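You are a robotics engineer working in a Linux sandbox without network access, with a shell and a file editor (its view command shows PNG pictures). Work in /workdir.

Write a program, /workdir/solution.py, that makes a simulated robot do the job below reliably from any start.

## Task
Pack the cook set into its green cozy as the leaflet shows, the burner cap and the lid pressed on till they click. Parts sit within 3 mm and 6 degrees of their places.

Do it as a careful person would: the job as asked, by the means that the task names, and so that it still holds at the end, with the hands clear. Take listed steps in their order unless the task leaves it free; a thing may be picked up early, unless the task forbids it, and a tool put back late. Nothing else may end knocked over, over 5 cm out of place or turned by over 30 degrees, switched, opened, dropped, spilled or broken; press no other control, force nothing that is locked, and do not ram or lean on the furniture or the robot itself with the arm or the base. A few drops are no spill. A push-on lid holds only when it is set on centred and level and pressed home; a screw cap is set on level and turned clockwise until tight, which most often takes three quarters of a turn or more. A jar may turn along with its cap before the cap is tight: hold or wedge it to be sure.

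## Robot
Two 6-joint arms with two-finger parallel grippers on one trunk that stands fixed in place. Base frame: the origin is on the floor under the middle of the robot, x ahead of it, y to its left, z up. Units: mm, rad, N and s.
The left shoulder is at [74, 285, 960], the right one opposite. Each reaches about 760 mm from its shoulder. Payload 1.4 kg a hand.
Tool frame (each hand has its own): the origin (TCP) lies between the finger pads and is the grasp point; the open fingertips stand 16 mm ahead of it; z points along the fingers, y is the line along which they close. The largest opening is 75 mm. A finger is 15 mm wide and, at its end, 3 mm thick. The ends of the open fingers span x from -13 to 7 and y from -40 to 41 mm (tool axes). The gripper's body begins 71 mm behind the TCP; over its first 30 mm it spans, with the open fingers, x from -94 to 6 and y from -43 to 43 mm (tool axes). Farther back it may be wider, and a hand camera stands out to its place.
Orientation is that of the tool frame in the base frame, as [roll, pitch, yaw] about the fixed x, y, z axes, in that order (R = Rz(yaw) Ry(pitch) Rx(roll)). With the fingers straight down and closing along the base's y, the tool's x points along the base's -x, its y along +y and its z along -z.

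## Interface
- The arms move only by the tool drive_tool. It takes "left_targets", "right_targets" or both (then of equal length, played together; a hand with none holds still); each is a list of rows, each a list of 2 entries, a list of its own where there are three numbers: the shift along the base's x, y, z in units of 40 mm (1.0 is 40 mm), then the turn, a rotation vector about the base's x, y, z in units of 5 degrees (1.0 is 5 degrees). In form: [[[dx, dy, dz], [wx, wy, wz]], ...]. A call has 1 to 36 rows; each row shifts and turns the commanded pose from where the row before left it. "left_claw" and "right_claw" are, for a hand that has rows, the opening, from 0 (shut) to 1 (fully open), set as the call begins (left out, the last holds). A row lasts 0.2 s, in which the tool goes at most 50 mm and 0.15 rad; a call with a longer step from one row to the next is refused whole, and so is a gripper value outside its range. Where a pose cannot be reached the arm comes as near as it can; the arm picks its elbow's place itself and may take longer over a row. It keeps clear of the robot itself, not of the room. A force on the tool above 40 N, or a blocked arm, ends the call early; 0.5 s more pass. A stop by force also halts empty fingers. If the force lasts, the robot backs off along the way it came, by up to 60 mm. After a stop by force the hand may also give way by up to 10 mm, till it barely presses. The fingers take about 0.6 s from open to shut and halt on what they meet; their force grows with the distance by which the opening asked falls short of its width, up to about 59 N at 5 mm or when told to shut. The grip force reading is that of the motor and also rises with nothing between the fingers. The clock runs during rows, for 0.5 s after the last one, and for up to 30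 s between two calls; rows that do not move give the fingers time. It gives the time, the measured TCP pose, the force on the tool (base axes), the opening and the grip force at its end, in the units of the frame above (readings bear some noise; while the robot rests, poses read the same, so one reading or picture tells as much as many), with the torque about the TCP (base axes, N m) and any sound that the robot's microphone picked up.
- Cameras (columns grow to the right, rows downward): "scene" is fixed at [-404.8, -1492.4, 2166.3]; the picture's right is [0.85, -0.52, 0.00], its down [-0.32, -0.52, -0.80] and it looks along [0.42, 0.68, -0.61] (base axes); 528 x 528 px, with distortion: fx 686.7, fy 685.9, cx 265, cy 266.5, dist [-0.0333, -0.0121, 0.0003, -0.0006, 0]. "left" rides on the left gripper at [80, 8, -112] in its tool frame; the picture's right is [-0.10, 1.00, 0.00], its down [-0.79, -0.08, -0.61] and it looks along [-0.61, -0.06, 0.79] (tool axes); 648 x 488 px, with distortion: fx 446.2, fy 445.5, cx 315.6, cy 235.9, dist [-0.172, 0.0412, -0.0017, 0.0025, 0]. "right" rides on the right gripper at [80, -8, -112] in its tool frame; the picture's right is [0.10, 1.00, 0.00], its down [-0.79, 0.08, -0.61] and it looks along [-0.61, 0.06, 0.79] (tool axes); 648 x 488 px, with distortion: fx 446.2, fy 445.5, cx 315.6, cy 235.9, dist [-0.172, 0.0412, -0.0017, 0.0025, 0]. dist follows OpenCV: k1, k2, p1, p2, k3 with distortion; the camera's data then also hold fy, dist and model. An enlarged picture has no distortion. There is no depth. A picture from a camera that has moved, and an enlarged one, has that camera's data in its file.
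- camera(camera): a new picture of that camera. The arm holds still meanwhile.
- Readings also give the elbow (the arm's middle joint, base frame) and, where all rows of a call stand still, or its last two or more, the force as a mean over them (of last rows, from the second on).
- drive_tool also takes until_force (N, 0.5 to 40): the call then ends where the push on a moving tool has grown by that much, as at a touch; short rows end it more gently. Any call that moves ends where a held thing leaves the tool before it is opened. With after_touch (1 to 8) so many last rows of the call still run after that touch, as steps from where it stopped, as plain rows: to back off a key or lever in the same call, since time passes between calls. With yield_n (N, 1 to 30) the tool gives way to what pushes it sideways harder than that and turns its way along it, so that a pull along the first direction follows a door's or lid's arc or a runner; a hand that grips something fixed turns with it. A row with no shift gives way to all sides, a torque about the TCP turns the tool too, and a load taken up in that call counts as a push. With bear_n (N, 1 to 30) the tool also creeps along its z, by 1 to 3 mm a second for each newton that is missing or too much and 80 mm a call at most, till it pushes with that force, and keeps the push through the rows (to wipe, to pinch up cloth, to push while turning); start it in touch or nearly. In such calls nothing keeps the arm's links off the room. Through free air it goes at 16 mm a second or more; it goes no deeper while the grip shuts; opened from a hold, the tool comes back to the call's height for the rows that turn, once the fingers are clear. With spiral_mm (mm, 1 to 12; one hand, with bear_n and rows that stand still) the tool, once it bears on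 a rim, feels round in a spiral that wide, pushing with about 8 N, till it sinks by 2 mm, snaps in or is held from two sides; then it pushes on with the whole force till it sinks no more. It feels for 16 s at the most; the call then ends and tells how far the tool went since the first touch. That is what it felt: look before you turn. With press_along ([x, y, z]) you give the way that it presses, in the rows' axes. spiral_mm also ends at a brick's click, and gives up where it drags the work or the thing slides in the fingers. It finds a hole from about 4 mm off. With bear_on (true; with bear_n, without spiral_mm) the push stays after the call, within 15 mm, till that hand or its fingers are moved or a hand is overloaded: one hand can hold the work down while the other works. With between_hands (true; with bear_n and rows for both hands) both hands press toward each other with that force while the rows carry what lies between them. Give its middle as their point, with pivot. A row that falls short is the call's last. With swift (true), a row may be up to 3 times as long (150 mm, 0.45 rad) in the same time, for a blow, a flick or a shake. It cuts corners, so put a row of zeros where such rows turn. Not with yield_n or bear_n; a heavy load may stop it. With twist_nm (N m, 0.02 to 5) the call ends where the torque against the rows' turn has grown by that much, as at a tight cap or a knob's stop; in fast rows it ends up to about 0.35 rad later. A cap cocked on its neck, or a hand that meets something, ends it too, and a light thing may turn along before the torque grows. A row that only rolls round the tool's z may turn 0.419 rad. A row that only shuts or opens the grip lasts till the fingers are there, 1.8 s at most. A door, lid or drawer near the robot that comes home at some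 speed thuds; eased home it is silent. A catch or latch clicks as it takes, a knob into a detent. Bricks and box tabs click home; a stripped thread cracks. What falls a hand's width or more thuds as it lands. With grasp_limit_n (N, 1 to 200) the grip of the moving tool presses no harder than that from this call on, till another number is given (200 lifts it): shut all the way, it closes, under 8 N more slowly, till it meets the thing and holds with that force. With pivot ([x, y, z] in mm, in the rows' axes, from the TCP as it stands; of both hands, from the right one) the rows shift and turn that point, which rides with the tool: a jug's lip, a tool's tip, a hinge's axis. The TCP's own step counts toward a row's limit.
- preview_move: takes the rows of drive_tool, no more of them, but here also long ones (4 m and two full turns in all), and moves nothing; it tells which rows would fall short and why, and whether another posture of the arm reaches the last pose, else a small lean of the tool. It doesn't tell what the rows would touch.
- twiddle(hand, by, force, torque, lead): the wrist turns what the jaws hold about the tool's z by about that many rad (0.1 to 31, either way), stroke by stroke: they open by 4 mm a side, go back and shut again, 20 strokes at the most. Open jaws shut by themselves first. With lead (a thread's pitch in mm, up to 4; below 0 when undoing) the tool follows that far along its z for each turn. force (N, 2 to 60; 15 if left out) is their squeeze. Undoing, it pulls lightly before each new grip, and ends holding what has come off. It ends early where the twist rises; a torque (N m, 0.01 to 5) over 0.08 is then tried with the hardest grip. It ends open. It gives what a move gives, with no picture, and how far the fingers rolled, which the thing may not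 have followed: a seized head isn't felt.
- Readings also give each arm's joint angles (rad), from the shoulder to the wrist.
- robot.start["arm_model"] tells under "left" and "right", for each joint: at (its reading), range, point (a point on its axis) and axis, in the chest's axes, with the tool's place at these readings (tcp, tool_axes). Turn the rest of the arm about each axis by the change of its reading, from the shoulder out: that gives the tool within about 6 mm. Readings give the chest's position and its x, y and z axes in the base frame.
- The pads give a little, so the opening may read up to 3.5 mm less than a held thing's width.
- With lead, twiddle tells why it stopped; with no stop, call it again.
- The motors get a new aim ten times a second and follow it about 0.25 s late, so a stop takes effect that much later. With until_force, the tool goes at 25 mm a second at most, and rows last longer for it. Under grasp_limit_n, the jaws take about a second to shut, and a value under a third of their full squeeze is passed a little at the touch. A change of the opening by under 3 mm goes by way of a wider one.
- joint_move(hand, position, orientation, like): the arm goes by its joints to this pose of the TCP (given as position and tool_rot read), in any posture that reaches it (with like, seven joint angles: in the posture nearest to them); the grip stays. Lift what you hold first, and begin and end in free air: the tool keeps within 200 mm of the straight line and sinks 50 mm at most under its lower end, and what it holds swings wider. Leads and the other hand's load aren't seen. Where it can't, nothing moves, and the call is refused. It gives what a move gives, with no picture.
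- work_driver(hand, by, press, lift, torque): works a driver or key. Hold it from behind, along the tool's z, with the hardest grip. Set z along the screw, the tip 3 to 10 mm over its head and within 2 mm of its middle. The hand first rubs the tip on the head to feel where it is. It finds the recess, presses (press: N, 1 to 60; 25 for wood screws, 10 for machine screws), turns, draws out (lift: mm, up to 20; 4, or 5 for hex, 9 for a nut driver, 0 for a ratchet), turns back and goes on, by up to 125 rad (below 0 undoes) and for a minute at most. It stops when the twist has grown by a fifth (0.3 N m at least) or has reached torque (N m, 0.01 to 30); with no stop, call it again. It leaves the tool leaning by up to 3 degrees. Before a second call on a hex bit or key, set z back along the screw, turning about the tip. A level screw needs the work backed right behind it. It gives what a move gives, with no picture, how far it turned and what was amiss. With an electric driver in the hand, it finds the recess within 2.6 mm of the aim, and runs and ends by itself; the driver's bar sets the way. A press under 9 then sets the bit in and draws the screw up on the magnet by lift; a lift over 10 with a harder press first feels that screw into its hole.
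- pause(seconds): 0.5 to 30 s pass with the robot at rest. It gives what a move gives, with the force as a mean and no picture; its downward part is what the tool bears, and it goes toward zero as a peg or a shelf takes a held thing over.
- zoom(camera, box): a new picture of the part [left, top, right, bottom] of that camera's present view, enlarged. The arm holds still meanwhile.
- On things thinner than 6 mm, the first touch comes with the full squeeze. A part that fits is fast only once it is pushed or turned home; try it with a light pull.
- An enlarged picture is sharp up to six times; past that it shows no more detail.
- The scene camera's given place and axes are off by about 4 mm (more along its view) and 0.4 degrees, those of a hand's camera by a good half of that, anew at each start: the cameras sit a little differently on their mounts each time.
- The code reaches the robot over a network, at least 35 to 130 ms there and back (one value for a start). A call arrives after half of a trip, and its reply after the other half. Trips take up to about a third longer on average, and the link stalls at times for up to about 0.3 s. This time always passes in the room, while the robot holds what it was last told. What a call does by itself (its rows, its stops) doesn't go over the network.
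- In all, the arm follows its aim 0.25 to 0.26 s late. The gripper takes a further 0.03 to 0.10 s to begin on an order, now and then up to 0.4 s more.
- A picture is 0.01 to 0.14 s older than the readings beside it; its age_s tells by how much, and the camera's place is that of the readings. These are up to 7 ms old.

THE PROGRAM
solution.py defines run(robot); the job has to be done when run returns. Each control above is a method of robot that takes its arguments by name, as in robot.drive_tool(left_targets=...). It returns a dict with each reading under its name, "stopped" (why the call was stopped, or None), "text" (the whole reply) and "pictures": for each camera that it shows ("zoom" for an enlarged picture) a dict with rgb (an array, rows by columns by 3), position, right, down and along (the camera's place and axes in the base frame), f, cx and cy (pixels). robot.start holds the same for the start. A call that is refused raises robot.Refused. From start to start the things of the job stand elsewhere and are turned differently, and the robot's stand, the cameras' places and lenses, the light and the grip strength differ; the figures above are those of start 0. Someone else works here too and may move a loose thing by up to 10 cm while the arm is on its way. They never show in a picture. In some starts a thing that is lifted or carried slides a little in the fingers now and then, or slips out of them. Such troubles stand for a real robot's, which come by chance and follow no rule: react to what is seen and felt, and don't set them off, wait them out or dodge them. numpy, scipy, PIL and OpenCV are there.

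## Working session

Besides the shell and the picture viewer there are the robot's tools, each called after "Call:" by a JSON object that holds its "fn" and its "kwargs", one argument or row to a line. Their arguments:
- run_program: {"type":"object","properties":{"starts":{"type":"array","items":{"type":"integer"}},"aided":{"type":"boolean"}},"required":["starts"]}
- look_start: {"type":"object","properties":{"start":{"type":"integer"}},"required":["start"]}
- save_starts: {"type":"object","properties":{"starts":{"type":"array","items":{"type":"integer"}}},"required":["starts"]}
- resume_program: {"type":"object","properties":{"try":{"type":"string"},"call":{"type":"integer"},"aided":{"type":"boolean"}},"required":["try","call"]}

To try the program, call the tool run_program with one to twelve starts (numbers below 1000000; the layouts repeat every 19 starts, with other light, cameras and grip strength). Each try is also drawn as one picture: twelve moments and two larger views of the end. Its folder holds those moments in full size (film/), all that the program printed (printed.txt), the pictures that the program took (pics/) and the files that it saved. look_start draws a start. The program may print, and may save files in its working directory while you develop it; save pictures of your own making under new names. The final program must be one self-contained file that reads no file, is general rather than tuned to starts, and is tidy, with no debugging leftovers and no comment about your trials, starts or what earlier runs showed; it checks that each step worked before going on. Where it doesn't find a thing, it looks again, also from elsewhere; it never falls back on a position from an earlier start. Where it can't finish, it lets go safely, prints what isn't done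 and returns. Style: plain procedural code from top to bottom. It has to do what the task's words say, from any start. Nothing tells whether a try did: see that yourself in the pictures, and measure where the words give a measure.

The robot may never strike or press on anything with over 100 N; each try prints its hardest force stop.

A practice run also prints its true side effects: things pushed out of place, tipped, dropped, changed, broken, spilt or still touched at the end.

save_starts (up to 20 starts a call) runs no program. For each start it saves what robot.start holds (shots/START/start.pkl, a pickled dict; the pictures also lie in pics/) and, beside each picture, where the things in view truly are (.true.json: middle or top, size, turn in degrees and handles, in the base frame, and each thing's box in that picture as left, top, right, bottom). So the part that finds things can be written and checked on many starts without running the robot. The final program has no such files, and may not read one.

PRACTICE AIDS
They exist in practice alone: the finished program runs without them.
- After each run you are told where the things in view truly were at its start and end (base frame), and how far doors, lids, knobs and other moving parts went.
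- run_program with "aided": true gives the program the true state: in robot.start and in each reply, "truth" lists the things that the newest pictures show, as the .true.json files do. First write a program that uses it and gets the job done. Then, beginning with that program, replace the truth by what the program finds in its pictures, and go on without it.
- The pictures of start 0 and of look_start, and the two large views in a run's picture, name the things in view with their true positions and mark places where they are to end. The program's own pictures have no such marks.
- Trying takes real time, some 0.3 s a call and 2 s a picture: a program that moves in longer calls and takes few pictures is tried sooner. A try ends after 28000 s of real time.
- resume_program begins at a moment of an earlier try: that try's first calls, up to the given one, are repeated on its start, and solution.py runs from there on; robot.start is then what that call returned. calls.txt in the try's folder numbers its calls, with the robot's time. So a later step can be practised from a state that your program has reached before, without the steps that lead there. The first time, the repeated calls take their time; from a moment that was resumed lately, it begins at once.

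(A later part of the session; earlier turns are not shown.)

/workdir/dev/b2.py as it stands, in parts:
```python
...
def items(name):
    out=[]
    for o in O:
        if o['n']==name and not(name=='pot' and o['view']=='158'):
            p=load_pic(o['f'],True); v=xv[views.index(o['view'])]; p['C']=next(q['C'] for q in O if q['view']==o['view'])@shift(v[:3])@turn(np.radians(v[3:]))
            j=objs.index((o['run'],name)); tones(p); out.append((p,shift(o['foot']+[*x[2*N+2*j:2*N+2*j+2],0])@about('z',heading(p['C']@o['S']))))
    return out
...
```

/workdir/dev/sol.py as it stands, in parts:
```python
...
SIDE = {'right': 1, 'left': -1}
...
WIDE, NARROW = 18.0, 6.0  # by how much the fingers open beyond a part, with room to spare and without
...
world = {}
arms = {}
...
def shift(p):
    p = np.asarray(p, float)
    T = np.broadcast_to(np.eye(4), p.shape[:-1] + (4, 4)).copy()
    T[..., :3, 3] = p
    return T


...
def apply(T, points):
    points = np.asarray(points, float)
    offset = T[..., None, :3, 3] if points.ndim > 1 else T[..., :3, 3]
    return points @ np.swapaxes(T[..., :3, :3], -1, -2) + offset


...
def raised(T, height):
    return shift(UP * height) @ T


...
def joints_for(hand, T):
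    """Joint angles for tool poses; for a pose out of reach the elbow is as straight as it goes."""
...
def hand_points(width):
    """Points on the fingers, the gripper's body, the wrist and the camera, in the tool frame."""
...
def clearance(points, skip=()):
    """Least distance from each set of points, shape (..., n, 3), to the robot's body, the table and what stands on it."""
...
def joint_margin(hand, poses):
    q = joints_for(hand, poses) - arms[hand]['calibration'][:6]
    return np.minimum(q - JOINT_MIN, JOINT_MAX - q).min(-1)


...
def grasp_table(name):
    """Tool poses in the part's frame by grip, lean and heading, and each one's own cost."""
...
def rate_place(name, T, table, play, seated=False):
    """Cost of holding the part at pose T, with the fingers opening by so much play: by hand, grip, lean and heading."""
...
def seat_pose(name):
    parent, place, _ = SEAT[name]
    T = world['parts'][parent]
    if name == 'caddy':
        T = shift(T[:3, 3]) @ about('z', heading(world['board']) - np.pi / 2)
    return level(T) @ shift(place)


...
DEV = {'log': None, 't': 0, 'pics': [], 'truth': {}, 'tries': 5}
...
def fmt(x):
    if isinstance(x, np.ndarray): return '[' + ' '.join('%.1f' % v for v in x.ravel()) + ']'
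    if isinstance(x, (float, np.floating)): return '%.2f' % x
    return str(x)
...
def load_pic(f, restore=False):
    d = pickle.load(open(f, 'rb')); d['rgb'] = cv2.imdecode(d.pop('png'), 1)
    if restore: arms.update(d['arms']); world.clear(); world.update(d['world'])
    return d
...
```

```bash
cd /workdir; cat src/e_fit.py src/f_find.py
```

```text
# ---------------------------------------------------------------- fitting a shape to a picture

def tones(pic):
    """Adds to a picture a sharp and a blurred copy, its colour classes and the pixels free of the hand."""
    if 'free' not in pic:
        lifted = pic['rgb'].astype(np.float32) + 20
        pic['sharp'], pic['blurred'] = cv2.GaussianBlur(lifted, (0, 0), 0.8), cv2.GaussianBlur(lifted, (0, 0), 2.2)
        pic['free'] = ~hand_mask(pic, arms[pic['hand']]['mask margin'])
        a, b, light = chroma(pic, arms[pic['hand']]['cast'])
        grey = (np.abs(a - 0.02) < 0.16) & (b > -0.2) & (b < 0.22)
        red = (a > 0.4) & (b < 0.1 + 0.2 * a)
        pic['light'], pic['colour'] = light, {
            'green': (a < -0.15) & (b > 0.15), 'blue': (a < -0.08) & (a + b < -0.35) & (b < -0.15),
            'cool': (a < 0.08) & (b < 0.1),
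            'orange': (a > 0.38 + 0.25 * b) & (b > 0.1 + 0.2 * a), 'gold': (b > 0.5) & (a > 0) & (a < 0.38 + 0.25 * b),
            'brown': (a > 0.08 + 0.6 * b) & (a > 0.2) & (a < 0.7) & (b > 0.1), 'red': red, 'grey': grey,
            'pale': red | (np.abs(a - 0.04) < 0.16) & (np.abs(b - 0.05) < 0.25) & (light > np.median(light) - 0.45),
            'dark': (np.abs(a) < 0.3) & (np.abs(b) < 0.45) & (light < np.median(light[pic['free']]) - 0.45),
            'wood': (np.abs(a - 0.19) < 0.12) & (np.abs(b - 0.33) < 0.15)}
    return pic


def chroma(pic, cast):
    """Red over green, green over blue and brightness, as logarithms."""
    red, green, blue = np.log(cv2.GaussianBlur(pic['rgb'], (0, 0), 0.8).astype(np.float32) + 6).transpose(2, 0, 1)
    return red - green - cast[0], green - blue - cast[1], (red + green + blue) / 3


def hidden(shape, points, eye):
    """Which points the shape hides from the eye; all in the shape's frame."""
    result = np.zeros(len(points), bool)
    dx, dy, dz = unit(eye - points).T + 1e-9
    for cx, cy, profile in shape:
        x, y, z = (points - [cx, cy, 0]).T
        for (r0, z0), (r1, z1) in zip(profile, profile[1:]):
            if abs(z1 - z0) < 0.25:
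                t = (z0 - z) / dz
                r = np.hypot(x + t * dx, y + t * dy)
                result |= (t > 0.9) & (r > min(r0, r1)) & (r < max(r0, r1))
                continue
            slope = (r1 - r0) / (z1 - z0)
            r = r0 + slope * (z - z0)
            a, b, c = dx * dx + dy * dy - (slope * dz) ** 2, x * dx + y * dy - r * slope * dz, x * x + y * y - r * r
            square = b * b - a * c
            for t in (-b + np.sqrt(np.abs(square)) * [[1], [-1]]) / (a + 1e-12):
                height = z + t * dz
                result |= (square > 1e-4) & (t > 0.7) & (height > min(z0, z1)) & (height < max(z0, z1))
    return result


def in_sight(pic, shape, T, points, others):
    """Which points of the shape at T the picture shows: not behind itself, the other shapes or the hand."""
    C, placed = camera_pose(pic), apply(T, points)
    index = np.flatnonzero(sample(tones(pic)['free'], project(pic, apply(inverse(C), placed))))
    for body, pose in [(shape, T), *others]:
        local = inverse(pose)
        index = index[~hidden(body, apply(local, placed[index]), apply(local, C[:3, 3]))]
    return index


def edges(shape, eye, step):
    """Points on the shape's circles and on its outline as the eye sees it, with their tangents."""
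    points, tangents = [], []
    for cx, cy, profile in shape:
        for r, z in profile:
            if r > 0:
                a = np.linspace(0, 2 * np.pi, int(max(16, 2 * np.pi * r / step)), endpoint=False)
                points.append(np.c_[cx + r * np.cos(a), cy + r * np.sin(a), 0 * a + z])
                tangents.append(np.c_[-np.sin(a), np.cos(a), 0 * a])
        away, bearing = np.hypot(eye[0] - cx, eye[1] - cy), np.arctan2(eye[1] - cy, eye[0] - cx)
        for (r0, z0), (r1, z1) in zip(profile, profile[1:]):
            cosine = (r0 + (r1 - r0) / (z1 - z0) * (eye[2] - z0)) / away if z1 - z0 > 2 else 1
            for a in bearing + np.arccos(cosine) * np.array([1, -1]) if abs(cosine) < 1 else []:
                ends = np.array([(cx + r * np.cos(a), cy + r * np.sin(a), z) for r, z in ((r0, z0), (r1, z1))])
                count = int(max(2, (z1 - z0) / step))
                points.append(np.linspace(*ends, 2 * count + 1)[1::2])
                tangents.append(np.tile(unit(ends[1] - ends[0]), (count, 1)))
    return np.vstack(points), np.vstack(tangents)


def scale_at(pic, point):
    """Pixels to the mm."""
    return pic['f'] / np.linalg.norm(camera_pose(pic)[:3, 3] - point)


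def visible_edges(pic, shape, T, others):
    """The edge points in sight, their tangents, and their length in mm. Of the black cap only the outline shows."""
    step = max(5 / scale_at(pic, T[:3, 3]), shape[0][2][1][0] / 40, 0.8)
    eye = apply(inverse(T), camera_pose(pic)[:3, 3])
    points, tangents = edges(shape, eye, step)
    index = in_sight(pic, shape, T, points, others)
    if shape is SHAPE['cap']:
        index = index[~hidden(shape, points[index], 2 * points[index] - eye)]
    return points[index], tangents[index], len(index) * step


def match_edges(pic, points, tangents, sigma):
    """For edge points in the camera's frame: their pixels and normals, how far along the normal the
    picture's edge lies, and how sure that is. Edges count less the more sigmas they lie off."""
    pixels = project(pic, points)
    along = unit(project(pic, points + 0.1 * tangents) - pixels)
    normals = np.c_[-along[:, 1], along[:, 0]]
    image, step = (pic['blurred'], 1.5) if sigma > 4.5 else (pic['sharp'], 0.5)
    count = int((3 * sigma + 2) / step)
    offsets = step * np.arange(-count, count + 1)
    lines = (pixels[:, None] + normals[:, None] * offsets[:, None]).astype(np.float32)
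    values = cv2.remap(image, lines[..., 0], lines[..., 1], cv2.INTER_LINEAR, borderMode=cv2.BORDER_REPLICATE)
    slope = values[:, 2:] - values[:, :-2]
    contrast = np.linalg.norm(slope, axis=2)
    before, peak, after = contrast[:, :-2], contrast[:, 1:-1], contrast[:, 2:]
    is_peak = (peak >= before) & (peak > after)
    at = is_peak * (offsets[2:-2] + step / 2 * (before - after) / np.minimum(before - 2 * peak + after, -1e-9))
    strength = np.linalg.norm(slope[:, 1:-1] / values[:, 2:-2], axis=2)
    weight = is_peak * np.minimum(strength, 0.08) ** 2 * np.exp(-0.5 * (at / sigma) ** 2)
    total = weight.sum(1)
    return pixels, normals, (weight * at).sum(1) / (total + 1e-12), total / (total + 0.02 ** 2)


def fit(pic, shape, guess, spread, sigmas, others=(), axes=np.eye(3)):
    """Moves a shape from the guess till its edges lie on the picture's. Spread tells how far off the guess
    may be along the three axes (mm) and about them (degrees). Sigmas go from coarse to fine."""
    to_camera, T = inverse(camera_pose(pic)), guess
    pivot = UP * max(z for _, z in shape[0][2]) / 2
    frame = np.kron(np.eye(2), axes)
    prior = frame @ np.diag(np.r_[spread[:3], np.radians(spread[3:])] ** -2.0) @ frame.T
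    for sigma in sigmas:
        points, tangents, _ = visible_edges(pic, shape, T, others)
        if len(points) < 8:
            break
        for _ in range(3):
            centre, placed = apply(T, pivot), apply(T, points)
            pixels, normals, offsets, weights = match_edges(
                pic, apply(to_camera, placed), tangents @ (to_camera @ T)[:3, :3].T, sigma)
            pull = np.stack([((project(pic, apply(to_camera, placed + 0.01 * axis)) - pixels) * normals).sum(1) * 100
                             for axis in np.eye(3)], 1)
            jacobian = np.c_[pull, np.cross(placed - centre, pull)]
            noise = np.hypot(0.6 * sigma, 0.15 * scale_at(pic, centre))
            weights = weights * min(1, 120 / (weights.sum() + 1e-9)) / noise ** 2
            strayed = np.r_[centre - apply(guess, pivot), turn_between(guess, T)]
            change = np.linalg.solve(jacobian.T @ (jacobian * weights[:, None]) + prior,
                                     jacobian.T @ (weights * offsets) - prior @ strayed)
            if len(shape) == 1:
                change[3:] -= T[:3, 2] * (T[:3, 2] @ change[3:])
            T = shift(centre + change[:3]) @ turn(change[3:]) @ shift(-centre) @ T
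    return T


def narrowing(pic, T, off):
    """Sigmas for a guess that may be so many mm off."""
    start = np.clip(off * scale_at(pic, T[:3, 3]), 1.5, 24)
    return list(np.geomspace(start, 1, int(np.log(start) / np.log(1.6)) + 2)) + [1]


def edge_score(pic, shape, T, others=(), sigma=1.0):
    """The share of the shape's visible edges that the picture shows, and their length in mm."""
    points, tangents, length = visible_edges(pic, shape, T, others)
    if len(points) < 8:
        return 0.0, 0.0
    seen = inverse(camera_pose(pic)) @ T
    _, _, offsets, weights = match_edges(pic, apply(seen, points), tangents @ seen[:3, :3].T, sigma)
    return float((weights * np.exp(-0.5 * (offsets / sigma) ** 2)).mean()), length


def surface(name):
    """Points spread over a part's surface, and which of them lie on its inner faces."""
    points, inner, step = [], [], RADIUS[name] / 7
    for cx, cy, profile in SHAPE[name]:
        for (r0, z0), (r1, z1) in zip(profile, profile[1:]):
            length = np.hypot(r1 - r0, z1 - z0)
            k = np.arange(int(np.pi * (r0 + r1) * length / step ** 2) if length > 2 else 0)
            s, a = 0.1 + 0.8 * (k + 0.5) / max(len(k), 1), 2.4 * k
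            points.append(np.c_[cx + (r0 + s * (r1 - r0)) * np.cos(a), cy + (r0 + s * (r1 - r0)) * np.sin(a), z0 + s * (z1 - z0)])
            inner += [z1 < z0] * len(k)
    return np.vstack(points), np.array(inner)


def colour_score(pic, name, T, others=()):
    """How well the picture shows the part's colours at T, and not all round it. As its faces mirror other things,
    either the outer or the inner ones will do. It counts little if the first colour is out of sight."""
    to_camera, (points, inner) = inverse(camera_pose(pic)), surface(name)
    index = in_sight(pic, SHAPE[name], T, points, others)
    points, inner = points[index], inner[index]
    if len(points) < 3:
        return 0.0
    pixels, shares = project(pic, apply(to_camera @ T, points)), []
    for colour, low, high in PAINT[name]:
        section = (points[:, 2] >= low) & (points[:, 2] <= high)
        if section.sum() > 2:
            shown = sample(pic['colour'][colour], pixels[section])
            shares.append(max(np.average(shown, weights=0.1 + faces[section]) for faces in (inner, ~inner)))
        elif not shares:
            shares.append(0.4)
    spilt = 0.0
    if name in SMALL or name == 'cozy':
        outline = project(pic, apply(to_camera @ T, edges(SHAPE[name], UP * 500 + 1, 3)[0]))
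        hull = cv2.convexHull(outline.astype(np.float32))[:, 0]
        ring = np.linspace(hull, np.roll(hull, -1, 0), 3, endpoint=False).reshape(-1, 2)
        ring += unit(ring - outline.mean(0)) * (2 + 2.5 * scale_at(pic, T[:3, 3]))
        alike = pic['colour'][PAINT[name][0][0]] & pic['free']
        if name == 'cap':
            alike &= pic['light'] < np.median(sample(pic['light'], pixels)) + 0.3
        spilt = sample(alike, ring).mean()
    return float(np.sqrt(np.mean(shares) * min(shares)) * (1 - spilt))


def mouth_score(pic, T):
    """How well the measure's end that faces the camera agrees with T: its mouth is darker than its rim."""
    seen = inverse(camera_pose(pic)) @ T
    mouth = inverse(seen)[2, 3] > HEIGHT['measure'] / 2
    angles = np.linspace(0, 2 * np.pi, 36)
    rim, inside = (sample(tones(pic)['sharp'][..., 2], project(pic, apply(seen, np.c_[
        r * np.cos(angles), r * np.sin(angles), 0 * angles + mouth * HEIGHT['measure']]))) for r in (12.4, 9.5))
    step = np.median(np.log((rim + 1) / (inside + 1)))
    note('   mouth', mouth, step, 'view %.0f' % np.degrees(np.arccos(abs(unit(inverse(seen)[:3, 3])[2])))) if DEV.get('mouth') else None  #dev
    return 1 - 0.3 * abs(np.clip(step / 0.2, 0, 1) - mouth)


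def likeness(pic, name, T, others=()):
    """From 0 to 1: how surely the picture shows the part at T."""
    score, length = edge_score(pic, SHAPE[name], T, others)
    score *= colour_score(pic, name, T, others) * min(1, length / (5 * RADIUS[name]))
    return score * mouth_score(pic, T) if name == 'measure' else score


def presence(pic, name, T, others=()):
    """Likeness for a part in the hand or in the pot, where shade and reflections leave little of its colours."""
    score, length = edge_score(pic, SHAPE[name], T, others)
    return score * (0.75 + 0.25 * colour_score(pic, name, T, others)) * min(1, length / (4 * RADIUS[name]))


# ---------------------------------------------------------------- finding things

def circle_votes(pic, radius, height, count):
    """Likely middles of a level circle at this height: each edge pixel votes one radius to either side."""
    image = np.log(tones(pic)['blurred' if scale_at(pic, on_plane(pic, [[324, 150]], height)[0]) > 2.5 else 'sharp'])
    gx, gy = cv2.Sobel(image, -1, 1, 0), cv2.Sobel(image, -1, 0, 1)
    strongest = np.argmax(gx * gx + gy * gy, 2)[..., None]
    gx, gy = (np.take_along_axis(g, strongest, 2)[..., 0] for g in (gx, gy))
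    v, u = np.nonzero(cv2.Canny((gx * 1000).astype(np.int16), (gy * 1000).astype(np.int16), 70, 140, L2gradient=True) * pic['free'])
    if len(u) == 0:
        return []
    pixels = np.c_[u, v].astype(float)
    points = on_plane(pic, pixels, height)[:, :2]
    along = unit(on_plane(pic, pixels + unit(np.c_[-gy[v, u], gx[v, u]]), height)[:, :2] - points)
    across = radius * np.c_[-along[:, 1], along[:, 0]]
    centres = np.r_[points + across, points - across]
    weights = np.tile(np.linalg.norm(np.c_[points, np.full(len(u), height)] - camera_pose(pic)[:3, 3], axis=1), 2)
    votes, xs, ys = np.histogram2d(*centres.T, bins=[np.arange(150, 851, 2), np.arange(-700, 701, 2)], weights=weights)
    votes = cv2.GaussianBlur(votes, (0, 0), 1.5) - cv2.GaussianBlur(votes, (0, 0), 6)
    i, j = np.nonzero((votes == cv2.dilate(votes, np.ones((9, 9)))) & (votes > 0))
    return [np.array([xs[i[k]] + 1, ys[j[k]] + 1, height]) for k in np.argsort(-votes[i, j])[:count]]


def blobs(pic, colour, radius):
    """Pixels at the middles of the patches of a colour that are about as large as a disc of this radius."""
    mask = cv2.morphologyEx((tones(pic)['colour'][colour] & pic['free']).astype(np.uint8), cv2.MORPH_OPEN, np.ones((3, 3)))
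    _, _, stats, centres = cv2.connectedComponentsWithStats(mask)
    found = []
    for area, pixel in sorted(zip(stats[1:, 4], centres[1:].tolist()), reverse=True):
        point = on_plane(pic, [pixel], world['top'] + 20)[0]
        if 0.2 < area / (np.pi * (radius * scale_at(pic, point)) ** 2) < 5 and in_work_area(point):
            found.append(pixel)
    return found[:5]


def in_work_area(point):
    if 'leaflet' in world:
        x, y, _ = apply(inverse(world['leaflet']), point)
        if x > 30 and abs(y) < LEAFLET[1] / 2 - 10:
            return False
    return 170 < point[0] < 830 and abs(point[1] - world['board'][1, 3]) < WORK_AREA


def guesses(pic, name, lifted):
    """Poses at which the picture may show the part, so high over the board or the table: a list for each likely spot."""
    spots = []
    if name not in SMALL or name == 'cap':
        radius, height = {'cozy': (75, 36), 'pot': (70, 65), 'caddy': (65.5, 2), 'lid': (71.5, 6), 'cap': (22, 9)}[name]
        for centre in circle_votes(pic, radius, world['top'] + lifted + height, 8):
            if in_work_area(centre):
                headings = np.arange(0, 360, 8) if name == 'caddy' else [0]
                spots.append([shift(centre - UP * height) @ about('z', np.radians(a)) for a in headings])
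    if name in SMALL:
        colour, low, high = PAINT[name][0]
        attitudes = [(0, 0)] + [(a, 20) for a in range(0, 360, 45)]
        if name != 'cap':
            attitudes += [(a, b) for a in range(0, 360, 20) for b in (60, 90)] + [(0, 180)]
        for pixel in blobs(pic, colour, 10.5 if name == 'flask' else RADIUS[name]):
            spot = []
            for marked in (21, 40) if name == 'measure' else [(low + high) / 2]:
                for bearing, lean in np.radians(attitudes):
                    rise = RADIUS[name] * np.sin(lean) + max(marked * np.cos(lean), (marked - HEIGHT[name]) * np.cos(lean))
                    floor = ground(on_plane(pic, [pixel], world['top'] + lifted + rise)[0]) + lifted
                    spot.append(shift(on_plane(pic, [pixel], floor + rise)[0])
                                @ about('z', bearing) @ about('y', lean) @ shift(-UP * marked))
            spots.append(spot)
    return spots


def rested(name, T):
    """The nearest pose in which the part stands or lies flat on the board or the table."""
    centre, axis = middle(name, T), T[:3, 2]
    lying = abs(axis[2]) < 0.7
    centre[2] = ground(centre) + (RADIUS[name] if lying else HEIGHT[name] / 2)
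    attitude = tipping(axis, axis * ([1, 1, 0] if lying else UP)) @ shift(-T[:3, 3]) @ T
    return shift(centre) @ attitude @ shift(-UP * HEIGHT[name] / 2)


def fallen(name, T):
    """Where a part is to be looked for that left the fingers at T."""
    T = rested(name, T)
    return raised(T, LANDING[name]) if in_cozy(T[:3, 3]) else T


def is_flat(name, T):
    flat = rested(name, T)
    return np.linalg.norm(turn_between(T, flat)) < 0.045 and abs(T[2, 3] - flat[2, 3]) < 7


def plausibility(name, T):
    """A part has to rest on something. If neither upright nor flat on its side, it needs the board's edge,
    the leaflet or the packed parts to lean on."""
    centre, axis = middle(name, T), T[:3, 2]
    if is_flat(name, T):
        return 1.0 if axis[2] > -0.5 else 0.85
    lowest = centre[2] - HEIGHT[name] / 2 * abs(axis[2]) - RADIUS[name] * np.hypot(*axis[:2]) - world['top']
    if not -25 < lowest < (75 if in_cozy(centre) else 20):
        return 0.4
    if in_cozy(centre) or off_leaflet(centre) < RADIUS[name] + 25:
        return 0.9
    outward = off_board(centre + unit(axis * [1, 1, 0])) - off_board(centre)
    if abs(off_board(centre)) < max(RADIUS[name], HEIGHT[name] / 2) + 8 and (outward > 0.6 or abs(axis[2]) < 0.7):
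        return 0.96
    return 0.75


def refine(pic, name, guess, off, others=()):
    """Fits a loose part, both freely and as it would rest. Gives the surer result: how sure, and the pose."""
    slant = 15 if name in SMALL else 5
    T = fit(pic, SHAPE[name], guess, (15, 15, 6, slant, slant, 15), narrowing(pic, guess, off), others)
    flat = fit(pic, SHAPE[name], rested(name, T), (15, 15, 1, 0.3, 0.3, 15), narrowing(pic, guess, 1.5), others)
    return max([(likeness(pic, name, P, others) * plausibility(name, P), P) for P in (T, flat)], key=lambda item: item[0])


def polish(pic, name, best, others=()):
    """Fits again from poses round the best one, in case that one hangs on a wrong edge."""
    rng = np.random.default_rng(0)
    for _ in range(8):
        centre = middle(name, best[1])
        nudge = shift(centre + rng.normal(0, 1.5, 3)) @ turn(rng.normal(0, 2.5 / RADIUS[name], 3)) @ shift(-centre)
        best = max(best, refine(pic, name, nudge @ best[1], 1.2, others), key=lambda item: item[0])
    return best


def search(pic, name, others=(), lifted=0):
    """How surely the picture shows the part, and the pose at which it does so best."""
    ranked = []
    for spot in guesses(pic, name, lifted):
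        colours = [colour_score(pic, name, T, others) for T in (spot[:1] if name == 'caddy' else spot)]
        sigma = 2.5 * scale_at(pic, spot[0][:3, 3])
        rated = [(colour * edge_score(pic, SHAPE[name], T, others, sigma)[0] * plausibility(name, T), T)
                 for T, colour in zip(spot, np.resize(colours, len(spot))) if colour > max(0.15, 0.6 * max(colours))]
        ranked += sorted(rated, key=lambda item: -item[0])[:6]
    guessed = [T for _, T in sorted(ranked, key=lambda item: -item[0])[:7]]
    return max([(0.0, None)] + [refine(pic, name, T, 4, others) for T in guessed], key=lambda item: item[0])


def find_board(pics):
    """The place where a rectangle of the board's size covers the most wood."""
    best = (-np.inf, None)
    grid = np.stack(np.meshgrid(np.arange(100, 850, 3.0), np.arange(-750, 750, 3.0), [world['top']], indexing='ij'), -1)[:, :, 0]
    wood = seen = 0
    for pic in pics:
        pixels = project(pic, apply(inverse(camera_pose(pic)), grid))
        free = sample(tones(pic)['free'], pixels)
        wood, seen = wood + (free & sample(pic['colour']['wood'], pixels)), seen + free
    evidence = ((wood - 0.2 * seen) / np.maximum(seen, 1)).astype(np.float32)
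    for angle in np.arange(-10, 10.1, 0.5):
        spin = cv2.getRotationMatrix2D((250, 125), angle, 1)
        cover = cv2.blur(cv2.warpAffine(evidence, spin, evidence.shape[::-1]), (int(BOARD[1] / 3) | 1, int(BOARD[0] / 3) | 1),
                         borderType=cv2.BORDER_CONSTANT)
        if cover.max() > best[0]:
            i, j = np.unravel_index(cover.argmax(), cover.shape)
            column, row = cv2.invertAffineTransform(spin) @ [j, i, 1]
            best = (cover.max(), shift(grid[0, 0] + [3 * row, 3 * column, 0]) @ about('z', -np.radians(angle)))
    return best[1]


def find_leaflet(pics):
    """The middle of the leaflet's lower edge, behind the board: inside that edge and its sides it is brighter."""
    half, slope = LEAFLET[1] / 2, unit(LEAFLET * [1, 0, 1])
    rim = [(np.array([0, y, 0]), slope) for y in np.linspace(-half, half, 14)]
    rim += [(slope * s + [0, side * half, 0], np.array([0, -side, 0])) for side in (1, -1) for s in np.linspace(15, 150, 6)]
    probes = np.array([[point + 7 * inward, point - 7 * inward] for point, inward in rim]).reshape(-1, 3)
    x, y, angle = np.meshgrid(np.arange(150, 250, 5), np.arange(-160, 161, 6), np.radians(np.arange(-10, 11, 2)))
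    poses = (world['board'] @ shift(np.stack([x, y, 0 * x - BOARD[2]], -1)) @ about('z', angle)).reshape(-1, 4, 4)
    score = 0
    for pic in pics:
        pixels = project(pic, apply(inverse(camera_pose(pic)) @ poses, probes))
        light = sample(cv2.GaussianBlur(np.log(tones(pic)['sharp'][..., 2]), (0, 0), 4) * pic['free'], pixels).reshape(len(poses), -1, 2)
        score = score + ((light[..., 0] - light[..., 1]).clip(-0.3, 0.4) * (light > 0).all(-1)).sum(1)
    return poses[score.argmax()] @ shift([-10, 0, 0])


# ---------------------------------------------------------------- calibration

def find_camera(pic):
    """Corrects the camera's place on its hand by the outline of the open fingers."""
    arm, half = arms[pic['hand']], pic['width'] / 2
    outer = [(6, 3.2, 14.5), (6, 4.4, 8), (6, 5.8, 0), (6, 8.1, -12), (6, 13.1, -24), (6, 18.2, -36)]
    inner = [(-4.4, 0.05, 15), (-13, 0.4, 8), (-21.1, 0.8, 0), (-29.4, 1.3, -10), (-37.9, 1.8, -20), (-46.7, 2.3, -30)]
    pieces = [(np.array(ends) + [0, half, 0]) * [1, side, 1] for side in (1, -1)
              for chain in (outer, inner, *[[(6, 0.6, 16), (6, 2.4, 16)]] * 2) for ends in zip(chain, chain[1:])]
    points = np.vstack([np.linspace(*ends, 6) for ends in pieces])
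    tangents = np.vstack([np.tile(unit(ends[1] - ends[0]), (6, 1)) for ends in pieces])
    rotation = inverse(arm['mount'])[:3, :3]
    grey = np.log(tones(pic)['sharp']).mean(2)
    strength = cv2.GaussianBlur(np.hypot(cv2.Sobel(grey, -1, 1, 0), cv2.Sobel(grey, -1, 0, 1)), (0, 0), 1.5)
    offsets = np.stack(np.meshgrid(*[np.arange(-8, 8.1, 0.8)] * 3), -1).reshape(-1, 3)
    seen = apply(inverse(shift(offsets) @ arm['mount']), points[::2])
    offset = offsets[np.sqrt(sample(strength, project(pic, seen))).sum(1).argmax()]
    for sigma in (2, 1.5, 1, 1):
        pixels, normals, misses, weights = match_edges(
            pic, apply(inverse(arm['mount']), points - offset), tangents @ rotation.T, sigma)

        def residuals(x):
            moved = project(pic, apply(inverse(arm['mount']), points - x)) - pixels
            return np.r_[((moved * normals).sum(1) - misses) * weights, 0.2 * x]

        offset = least_squares(residuals, offset, loss='soft_l1').x
    return offset


def find_cast(pics):
    """A camera's colour cast, from the wood of the board."""
    a, b, light = np.concatenate([np.array(chroma(pic, (0, 0))).reshape(3, -1) for pic in pics], 1)
    wood = (a > 0.03) & (a < 0.33) & (b > 0.17) & (b < 0.48) & (light > np.median(light))
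    return np.array([np.median(a[wood]) - 0.17, np.median(b[wood]) - 0.31]) if wood.sum() > 1000 else np.zeros(2)


def sight_cozy(pic):
    """The cozy's pose as this picture alone shows it, whatever the arm's errors: first by the border of the
    largest green patch, then by its edges. None if it isn't well in view."""
    green = cv2.morphologyEx((tones(pic)['colour']['green'] & pic['free']).astype(np.uint8), cv2.MORPH_OPEN, np.ones((3, 3)))
    patch = max(cv2.findContours(green, cv2.RETR_EXTERNAL, cv2.CHAIN_APPROX_NONE)[0], key=cv2.contourArea, default=[])
    if len(patch) < 150:
        return None
    border = patch[::3, 0].astype(float)
    guess = shift(on_plane(pic, [border.mean(0)], world['top'] + 20)[0] - UP * 20)
    border = border[sample(cv2.erode(pic['free'].astype(np.uint8), np.ones((9, 9))), border) > 0]
    rims, to_camera = edges(SHAPE['cozy'], UP * 500 + 1, 6)[0], inverse(camera_pose(pic))
    directions = np.exp(1j * np.radians(np.arange(0, 360, 4)))
    directions = np.c_[directions.real, directions.imag].T

    def placed(x):
        return guess @ shift(x[:3]) @ turn(np.radians([x[3], x[4], 0]))

    def outside(x):
        extent = (project(pic, apply(to_camera @ placed(x), rims)) @ directions).max(0)
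        return np.r_[(border @ directions - extent).max(1), x / [40, 40, 30, 2, 2]]

    if len(border) < 0.55 * len(patch) / 3:
        return None
    T = placed(least_squares(outside, np.zeros(5), loss='soft_l1', x_scale=5, max_nfev=40).x)
    T = fit(pic, SHAPE['cozy'], T, (10, 10, 10, 5, 5, 5), narrowing(pic, T, 2))
    shown = sample(pic['free'], project(pic, apply(to_camera @ T, rims))).mean()
    note('  sight', pic['hand'], pic.get('n'), likeness(pic, 'cozy', T), shown, T[:3, 3], tilt(T))  #dev
    return T if shown > 0.6 and likeness(pic, 'cozy', T) > 0.55 else None


def calibrate(sightings):
    """Finds the joint errors of both arms, and the board's height, with which all sightings (pictures and poses)
    show the cozy level and on one spot of the board. Gives that spot, or None if they don't agree."""
    spread = np.r_[np.radians([0.5, 3, 3, 3, 3, 3]), np.radians([0.01, 0.3, 0.3, 1, 1, 0.5])]
    seen = np.array([inverse(camera_pose(pic)) @ T for pic, T in sightings])
    trust = np.minimum(1, 300 / seen[:, 2, 3:]) ** 2

    def residuals(x):
        errors = dict(zip(SIDE, x[3:].reshape(2, 12) * spread))
        poses = np.array([true_pose(pic['hand'], pic['joints'], errors[pic['hand']]) @ arms[pic['hand']]['camera']
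                          for pic, _ in sightings]) @ seen
        misses = np.c_[(poses[:, :3, 3] - x[:3]) / [1.5, 1.5, 1.2], np.degrees(poses[:, :2, 2]) / 0.4]
        return np.r_[(trust * misses).ravel(), x[3:], (x[2] - world['top']) / 20]

    best = least_squares(residuals, np.r_[sightings[-1][1][:3, 3], np.zeros(24)], loss='soft_l1', f_scale=2, max_nfev=20)
    note('calib', len(sightings), 'top', best.x[2], 'rms', np.sqrt((best.fun ** 2).mean()), *np.degrees(best.x[3:].reshape(2, 12) * spread))  #dev
    if np.sqrt((best.fun ** 2).mean()) > 1.5:
        return None
    for hand, errors in zip(SIDE, best.x[3:].reshape(2, 12) * spread):
        arms[hand]['calibration'] = errors
    return best.x[:3]
```

```bash
cd /workdir; export OMP_NUM_THREADS=1; grep -h "PLAN \(burner\|cap\|lid\|flask\|match\|meas\)" runs/02[5-8]_start{18,37,56}/log.txt; ls shots | head -40; cat > dev/s8.py <<'E'
import json,glob
for s in range(0,19):
    f=glob.glob('/workdir/shots/%d/pics/*scene.true.json'%s)
    if not f: print(s,'none'); continue
    t=json.load(open(f[0])); t=t if isinstance(t,list) else t.get('things',t)
    for x in t:
        if 'cozy' in x['name']: print(s,x['centre'])
E
python3 dev/s8.py
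```

```text
  395 PLAN burner left True g1 lean 35 cost 5.5 (pick 0.8 put 4.7)
  456 PLAN cap right True g0 lean 50 cost 7.2 (pick 1.7 put 5.5)
  551 PLAN match case right False g0 lean -65 cost 16.1 (pick 2.7 put 0.7)
  611 PLAN match case left False g0 lean -40 cost 7.3 (pick 1.5 put 0.2)
  659 PLAN match case left True g0 lean 15 cost 0.6 (pick 0.1 put 0.5)
  716 PLAN measure left True g1 lean 40 cost 1.6 (pick 0.9 put 0.7)
  776 PLAN flask right True g1 lean 50 cost 2.5 (pick 1.8 put 0.7)
  847 PLAN lid left True g0 lean 50 cost 1.5 (pick 1.4 put 0.1)
  351 PLAN burner left True g1 lean 35 cost 6.0 (pick 0.8 put 5.2)
  423 PLAN cap right False g1 lean 10 cost 10.7 (pick 0.9 put 0.3)
  448 PLAN cap right False g1 lean 10 cost 10.7 (pick 0.9 put 0.3)
  488 PLAN cap left True g1 lean 40 cost 4.5 (pick 2.4 put 2.1)
  535 PLAN cap left True g1 lean 40 cost 4.5 (pick 2.4 put 2.1)
  609 PLAN match case right False g0 lean -70 cost 17.0 (pick 3.5 put 0.8)
  650 PLAN match case right False g0 lean -40 cost 7.4 (pick 1.3 put 0.2)
  693 PLAN match case left True g1 lean 25 cost 0.9 (pick 0.5 put 0.4)
  756 PLAN measure left True g1 lean 40 cost 1.3 (pick 0.9 put 0.5)
  816 PLAN flask right True g1 lean 50 cost 5.6 (pick 1.8 put 3.8)
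  876 PLAN lid left True g0 lean 50 cost 4.4 (pick 1.4 put 3.1)
  990 PLAN lid left True g0 lean 50 cost 5.8 (pick 2.7 put 3.1)
 1040 PLAN lid left True g0 lean 50 cost 7.7 (pick 4.6 put 3.1)
 1108 PLAN lid left True g0 lean 50 cost 9.7 (pick 6.7 put 3.1)
  386 PLAN burner left True g1 lean 35 cost 6.0 (pick 0.8 put 5.2)
  450 PLAN cap right True g0 lean 50 cost 10.4 (pick 2.0 put 8.5)
  563 PLAN cap right True g1 lean 50 cost 10.3 (pick 3.9 put 6.5)
  683 PLAN cap right False g1 lean 10 cost 10.0 (pick 0.9 put 0.4)
  736 PLAN cap left True g1 lean 25 cost 3.7 (pick 1.4 put 2.3)
  821 PLAN match case right False g0 lean -70 cost 16.9 (pick 3.0 put 0.9)
  880 PLAN match case right False g0 lean -40 cost 7.6 (pick 1.4 put 0.3)
  936 PLAN match case left True g1 lean 20 cost 0.9 (pick 0.4 put 0.5)
  995 PLAN measure left True g1 lean 40 cost 1.5 (pick 0.9 put 0.7)
 1057 PLAN flask right True g1 lean 50 cost 5.5 (pick 1.8 put 3.8)
 1133 PLAN lid left True g0 lean 50 cost 4.5 (pick 1.4 put 3.1)
 1190 PLAN lid left True g0 lean 50 cost 6.4 (pick 3.3 put 3.1)
0
1
10
11
12
13
14
15
16
17
18
2
3
4
5
6
7
8
9
0 [554.0, 30.0, 767.0]
1 [404.0, 30.0, 767.0]
2 [504.0, 80.0, 767.0]
3 [504.0, 30.0, 767.0]
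4 [454.0, 130.0, 767.0]
5 [504.0, 30.0, 767.0]
6 [454.0, 30.0, 767.0]
7 [554.0, 80.0, 767.0]
8 [504.0, -20.0, 767.0]
9 [454.0, -70.0, 767.0]
10 [504.0, 80.0, 767.0]
11 [454.0, -20.0, 767.0]
12 [454.0, 80.0, 767.0]
13 [454.0, 30.0, 767.0]
14 [454.0, -20.0, 767.0]
15 [504.0, -20.0, 767.0]
16 [504.0, -70.0, 767.0]
17 [454.0, 130.0, 767.0]
18 [554.0, 130.0, 767.0]
```

```bash
cd /workdir; export OMP_NUM_THREADS=1; cat > dev/s9.py <<'E'
import sys,glob; sys.path.insert(0,'/workdir/dev')
import sol; from sol import *
DEV['log']=open('/dev/null','w')
d=load_pic('runs/028_start75/p/055.pkl',True); name='burner'
table,own=grasp_table(name); T=seat_pose(name)
for hand in SIDE:
  for g in range(2):
    P=(T@table[g]); flat=P.reshape(-1,4,4)
    m0=joint_margin(hand,flat); m1=joint_margin(hand,raised(flat,80))
    ok=(flat[:,2,2]<-0.55)&(m0>0.0)
    room=np.full(len(flat),-99.); room[ok]=clearance(apply(flat[ok],hand_points(50)),[name])
    for i in np.argsort(-room)[:10]:
        if room[i]>-6: print(hand,g,'lean',i//36*5-180,'head',i%36*10,'room %.1f m0 %.2f m1 %.2f'%(room[i],m0[i],m1[i]),fmt(joints_for(hand,flat[i])),own[g,i//36,0])
E
python3 dev/s9.py
```

```text
right 0 lean -5 head 20 room 3.5 m0 0.03 m1 0.03 [0.7 1.4 0.5 1.3 1.5 1.9] 0.04569261296800629
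right 0 lean 0 head 20 room 2.9 m0 0.03 m1 0.03 [0.7 1.4 0.5 1.3 1.6 1.9] 0.011423153242001572
right 0 lean 25 head 180 room 1.9 m0 0.03 m1 0.03 [0.7 1.3 0.5 1.0 1.2 -0.8] 0.18277045187202515
right 0 lean 30 head 180 room 1.8 m0 0.03 m1 0.03 [0.7 1.4 0.5 1.0 1.2 -0.8] 0.28557883105003923
right 0 lean 30 head 190 room 1.8 m0 0.03 m1 0.03 [0.7 1.4 0.5 1.1 1.1 -1.0] 0.28557883105003923
right 0 lean 30 head 170 room 1.8 m0 0.03 m1 0.03 [0.7 1.4 0.5 0.9 1.2 -0.6] 0.28557883105003923
right 0 lean 35 head 160 room 1.6 m0 0.03 m1 0.03 [0.7 1.4 0.5 0.8 1.3 -0.4] 0.41123351671205655
right 0 lean 35 head 170 room 1.6 m0 0.03 m1 0.03 [0.7 1.4 0.5 0.8 1.2 -0.6] 0.41123351671205655
right 0 lean 35 head 190 room 1.6 m0 0.03 m1 0.03 [0.6 1.4 0.5 1.0 1.0 -1.0] 0.41123351671205655
right 0 lean 35 head 180 room 1.6 m0 0.03 m1 0.03 [0.7 1.4 0.5 0.9 1.1 -0.8] 0.41123351671205655
right 1 lean 35 head 180 room 6.6 m0 0.03 m1 0.03 [0.7 1.4 0.5 0.9 1.1 -0.8] 0.8112335167120566
right 1 lean 30 head 180 room 6.5 m0 0.03 m1 0.03 [0.7 1.3 0.5 1.0 1.2 -0.8] 0.6855788310500393
right 1 lean 35 head 190 room 6.4 m0 0.03 m1 0.03 [0.6 1.4 0.5 1.0 1.0 -1.0] 0.8112335167120566
right 1 lean 40 head 170 room 6.4 m0 0.03 m1 0.03 [0.7 1.4 0.5 0.8 1.1 -0.6] 0.959734508858077
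right 1 lean 40 head 190 room 6.4 m0 0.03 m1 0.03 [0.6 1.4 0.5 1.0 1.0 -1.0] 0.959734508858077
right 1 lean 40 head 180 room 6.4 m0 0.03 m1 0.03 [0.6 1.4 0.5 0.9 1.0 -0.8] 0.959734508858077
right 1 lean 45 head 190 room 6.3 m0 0.03 m1 0.03 [0.6 1.4 0.5 0.9 0.9 -1.0] 1.1310818074881006
right 1 lean 45 head 170 room 6.3 m0 0.03 m1 0.03 [0.6 1.4 0.5 0.7 1.1 -0.6] 1.1310818074881006
right 1 lean 45 head 180 room 6.3 m0 0.03 m1 0.03 [0.6 1.4 0.5 0.8 1.0 -0.8] 1.1310818074881006
right 1 lean 50 head 170 room 6.2 m0 0.03 m1 0.03 [0.6 1.4 0.5 0.6 1.0 -0.5] 1.3252754126021273
left 0 lean 0 head 350 room 4.0 m0 0.03 m1 -0.03 [0.4 1.3 0.5 1.4 1.6 -1.4] 0.011423153242001572
left 0 lean 5 head 0 room 3.5 m0 0.01 m1 -0.01 [0.3 1.3 0.5 1.3 1.5 -1.2] 0.0
left 0 lean -5 head 340 room 3.5 m0 0.21 m1 -0.03 [0.4 1.2 0.7 1.3 1.7 -1.5] 0.04569261296800629
left 0 lean 5 head 350 room 3.5 m0 0.11 m1 -0.02 [0.3 1.3 0.6 1.3 1.5 -1.4] 0.0
left 0 lean 10 head 0 room 3.1 m0 0.17 m1 -0.00 [0.3 1.2 0.6 1.2 1.4 -1.3] 0.011423153242001572
left 0 lean 0 head 340 room 2.4 m0 0.21 m1 -0.03 [0.4 1.2 0.7 1.3 1.6 -1.6] 0.011423153242001572
left 0 lean 10 head 10 room 1.9 m0 0.17 m1 -0.00 [0.3 1.2 0.6 1.2 1.4 -1.1] 0.011423153242001572
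left 0 lean 35 head 160 room 1.6 m0 0.17 m1 -0.05 [0.4 1.2 0.6 1.3 2.2 1.6] 0.41123351671205655
left 0 lean 15 head 0 room 1.5 m0 0.27 m1 -0.00 [0.3 1.2 0.7 1.2 1.3 -1.3] 0.045692612968006266
left 0 lean 40 head 160 room 1.4 m0 0.12 m1 -0.07 [0.4 1.3 0.6 1.3 2.3 1.7] 0.559734508858077
left 1 lean 0 head 350 room 7.4 m0 0.01 m1 -0.04 [0.4 1.3 0.5 1.4 1.6 -1.4] 0.41142315324200157
left 1 lean 10 head 0 room 6.4 m0 0.15 m1 -0.00 [0.3 1.2 0.6 1.3 1.4 -1.3] 0.41142315324200157
left 1 lean 45 head 160 room 5.9 m0 0.01 m1 -0.10 [0.5 1.3 0.5 1.4 2.4 1.7] 1.1310818074881006
left 1 lean -5 head 340 room 5.7 m0 0.20 m1 -0.04 [0.4 1.2 0.7 1.3 1.7 -1.5] 0.44569261296800633
left 1 lean 40 head 160 room 5.5 m0 0.10 m1 -0.08 [0.4 1.3 0.6 1.4 2.3 1.7] 0.959734508858077
left 1 lean 5 head 350 room 5.2 m0 0.09 m1 -0.03 [0.3 1.3 0.5 1.3 1.5 -1.4] 0.4
left 1 lean 0 head 340 room 4.0 m0 0.19 m1 -0.04 [0.4 1.2 0.6 1.3 1.6 -1.6] 0.41142315324200157
left 1 lean 15 head 0 room 3.7 m0 0.26 m1 -0.00 [0.3 1.2 0.7 1.2 1.3 -1.3] 0.4456926129680063
left 1 lean 10 head 10 room 3.4 m0 0.15 m1 -0.00 [0.3 1.2 0.6 1.2 1.4 -1.1] 0.41142315324200157
left 1 lean 35 head 160 room 3.2 m0 0.15 m1 -0.06 [0.4 1.2 0.6 1.3 2.2 1.6] 0.8112335167120566
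```

View /workdir/runs/028_start75/film.png

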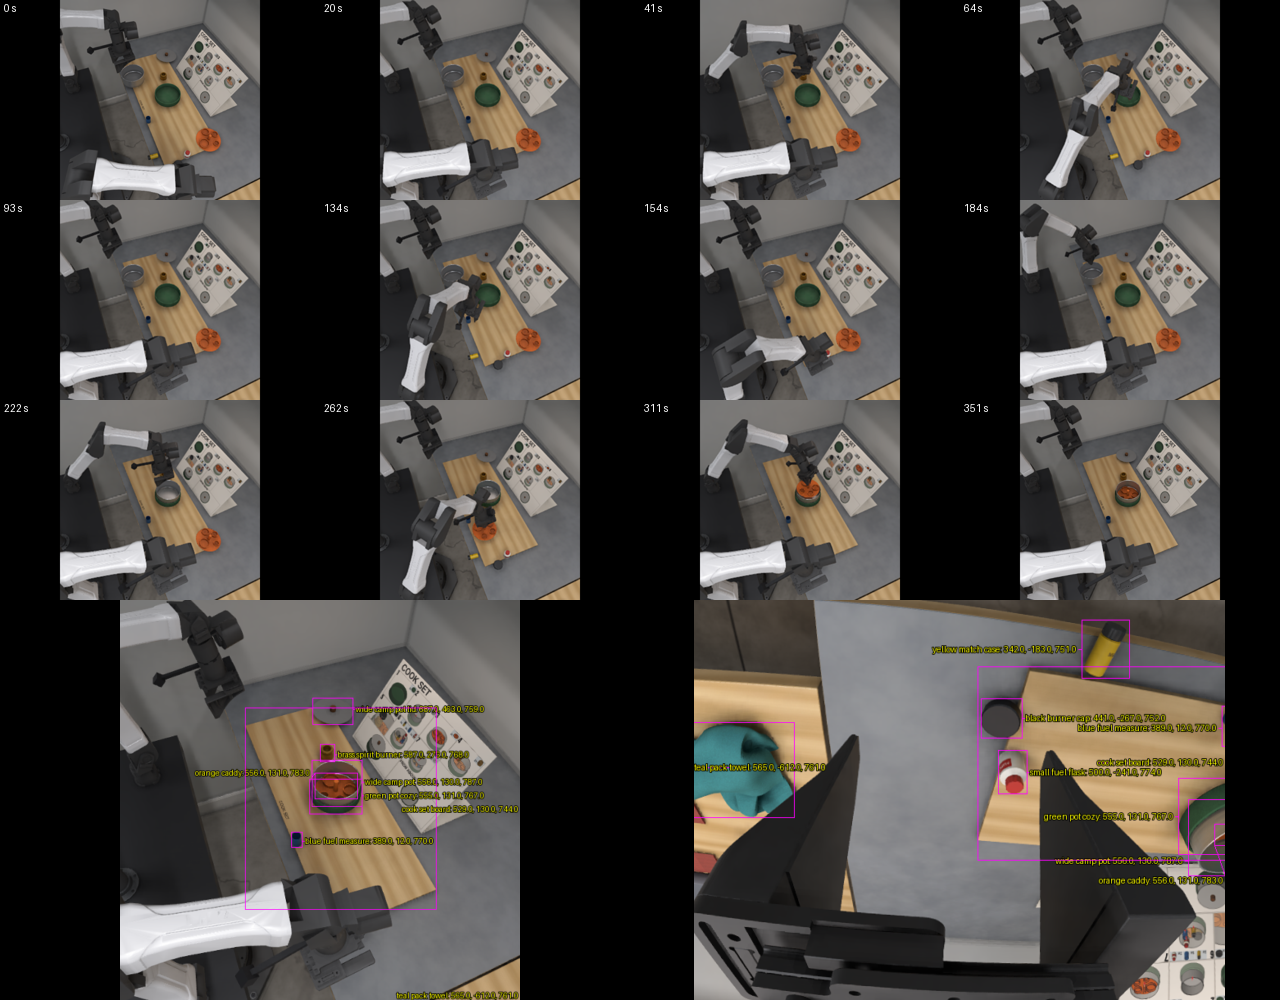

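```bash
cd /workdir; export OMP_NUM_THREADS=1; ls runs/028_start75 runs/028_start75/film; cat > dev/s10.py <<'E'
import sys,glob; sys.path.insert(0,'/workdir/dev')
import sol; from sol import *
DEV['log']=open('/dev/null','w')
d=load_pic('runs/028_start75/p/055.pkl',True)
P=world['parts']
for n in list(P):
    if n not in ('cozy','pot','caddy'): del P[n]
base={n:T.copy() for n,T in P.items()}; c0=base['cozy'][:3,3]*[1,1,0]; L=world['leaflet'].copy(); B=world['board'].copy()
rng=np.random.default_rng(1)
cals=[{h:arms[h]['calibration'].copy() for h in SIDE}]+[{h:np.r_[0,np.radians(rng.uniform(-3,3,5)),np.zeros(6)] for h in SIDE} for _ in range(4)]
tabs={n:grasp_table(n) for n in ('burner','cap')}
for x,y,x0 in [(554,130,554),(529,105,554),(519,130,554),(554,95,554),(554,80,554),(554,30,554),(554,-20,554),(554,-70,554),(504,130,504),(504,80,504),(454,130,454),(404,130,404),(404,-70,404),(604,30,604)]:
    out=[]
    for name in ('burner','cap'):
        row=[]
        for cal in cals:
            for h in SIDE: arms[h]['calibration']=cal[h]
            P.clear(); P.update({n:shift([x,y,0]-c0)@T for n,T in base.items()}); world['leaflet']=shift([x0,y,0]-c0)@L; world['board']=shift([x0,y,0]-c0)@B
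            if name=='cap': P['burner']=seat_pose('burner')
            t,own=tabs[name]; c=rate_place(name,seat_pose(name),t,NARROW,True)+own
            row.append('%.1f/%.1f'%(c[0].min(),c[1].min()))
        out.append(name+' '+' '.join(row))
    print(x,y,' | '.join(out),flush=True)
E
python3 dev/s10.py
```

```text
runs/028_start75:
calls.txt
film
film.png
log.txt
p
pics
printed.txt
solution.py

runs/028_start75/film:
00_0s.png
01_20s.png
02_41s.png
03_64s.png
04_93s.png
05_134s.png
06_154s.png
07_184s.png
08_222s.png
09_262s.png
10_311s.png
11_351s.png
554 130 burner inf/inf inf/inf inf/inf inf/inf inf/7.4 | cap inf/3.0 inf/2.8 inf/2.8 inf/2.9 inf/2.8
529 105 burner 3.4/3.0 4.4/2.3 3.7/2.3 3.3/2.6 3.2/2.1 | cap 3.2/2.1 3.4/2.1 3.2/2.1 3.2/2.1 3.2/2.1
519 130 burner 7.5/1.5 7.6/1.2 7.5/1.2 7.5/1.3 7.5/1.1 | cap 4.3/2.0 5.2/1.9 4.6/1.9 4.3/2.0 4.1/1.9
554 95 burner 7.6/inf 8.0/inf 7.7/inf 7.6/inf 7.6/inf | cap 4.9/3.4 6.2/3.6 5.3/3.2 4.9/3.3 4.7/3.1
554 80 burner 7.5/inf 7.5/inf 7.5/inf 7.5/inf 7.5/inf | cap 3.5/3.7 4.0/3.7 3.7/3.5 3.4/3.7 3.3/3.4
554 30 burner 2.4/inf 2.7/inf 2.7/inf 2.4/inf 2.2/inf | cap 2.7/6.7 2.8/7.2 2.7/5.9 2.7/6.6 2.7/5.7
554 -20 burner 1.7/inf 1.9/inf 1.7/inf 1.7/inf 1.7/inf | cap 2.6/inf 2.6/inf 2.6/inf 2.6/inf 2.6/inf
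554 -70 burner 1.5/inf 1.5/inf 1.5/inf 1.5/inf 1.5/inf | cap 2.4/inf 2.5/inf 2.5/inf 2.4/inf 2.4/inf
504 130 burner 2.8/1.1 3.4/1.0 3.0/1.0 2.8/1.0 2.8/1.0 | cap 3.2/1.9 3.2/1.8 3.2/1.8 3.2/1.8 3.2/1.8
504 80 burner 1.9/1.4 1.9/1.2 1.9/1.2 1.9/1.3 1.8/1.1 | cap 2.6/2.0 2.7/1.9 2.6/1.9 2.6/1.9 2.6/1.9
454 130 burner 1.7/0.9 1.7/0.9 1.7/0.9 1.7/0.9 1.6/0.9 | cap 2.6/1.7 2.7/1.7 2.6/1.7 2.6/1.7 2.6/1.7
404 130 burner 1.3/0.8 1.4/0.8 1.4/0.8 1.3/0.8 1.3/0.8 | cap 2.4/1.7 2.4/1.6 2.4/1.6 2.4/1.6 2.4/1.6
404 -70 burner 1.0/1.0 1.0/1.0 1.0/1.0 1.0/1.0 1.0/1.0 | cap 1.7/1.9 1.7/1.8 1.7/1.8 1.7/1.9 1.7/1.8
604 30 burner inf/inf inf/inf inf/inf inf/inf inf/inf | cap 6.9/inf 7.8/inf 7.5/inf 6.8/inf 6.4/inf
```

```bash
cd /workdir; export OMP_NUM_THREADS=1; cat dev/r4.py; for r in 024 025 026 027 028; do python3 dev/r4.py $r; done 2>&1 | cut -c1-150 | head -70
```

```text
import sys,re; sys.path.insert(0,'/workdir/dev')
from sol import *
import glob
for run in sorted(glob.glob('/workdir/runs/%s_start*'%sys.argv[1])):
    last={}; out=[]; touched=set()
    for f in sorted(glob.glob(run+'/p/*.pkl')):
        d=pickle.load(open(f,'rb')); h=d['arms'][d['hand']]['holds']
        if h: touched.add(NAME[h[0]])
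        for k,t in d['truth'].items():
            c=np.array(t['centre'],float)
            if k in last and k not in touched and np.linalg.norm(c-last[k][0])>8: out.append('%s @%d(%d packed) %s->%s t%d>%d'%(k.split()[-1],d['n'],len(d['world']['packed']),fmt(last[k][0]),fmt(c-last[k][0]),last[k][1],t.get('tilt',0)))
            last[k]=c,t.get('tilt',0)
    print(run[-11:],*out[:4],sep=' | ')
/024_start0
024_start11
/024_start2 | burner @19(0 packed) [364.0 42.0 768.0]->[8.0 56.0 0.0] t0>0
/024_start5
/024_start6 | pot @27(1 packed) [374.0 205.0 782.0]->[45.0 -23.0 0.0] t0>0
/024_start7 | cozy @197(4 packed) [556.0 81.0 767.0]->[4.0 11.0 0.0] t0>0 | cozy @198(4 packed) [560.0 92.0 767.0]->[5.0 9.0 0.0] t0>0
/024_start8
/024_start9
025_start11
025_start13
025_start14
025_start16
025_start17
025_start18
025_start27
/025_start7
026_start19
026_start20
026_start21
026_start22 | case @77(5 packed) [660.0 -230.0 751.0]->[78.0 -46.0 0.0] t90>90
026_start23
026_start26
026_start29
026_start31
026_start33
026_start34 | cap @68(4 packed) [514.0 -242.0 756.0]->[25.0 91.0 0.0] t0>0
027_start22
027_start23
027_start24 | cap @23(0 packed) [507.0 -313.0 756.0]->[17.0 93.0 0.0] t0>0
027_start25
027_start28 | pot @30(1 packed) [374.0 105.0 782.0]->[-27.0 64.0 0.0] t0>0
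027_start30
027_start32
027_start35
027_start36
027_start37 | cap @69(4 packed) [441.0 -267.0 752.0]->[-44.0 -49.0 -5.0] t14>0
027_start38
027_start41
028_start43
028_start45
028_start47 | flask @91(7 packed) [368.0 -373.0 774.0]->[3.0 98.0 0.0] t0>0
028_start49
028_start54 | caddy @22(0 packed) [501.0 -472.0 773.0]->[-36.0 -84.0 -7.0] t6>0
028_start55 | measure @20(0 packed) [340.0 -153.0 770.0]->[96.0 1.0 0.0] t0>0
028_start56 | measure @20(0 packed) [389.0 12.0 770.0]->[66.0 -65.0 0.0] t0>0
028_start57
028_start59
028_start60
028_start62
028_start75
```

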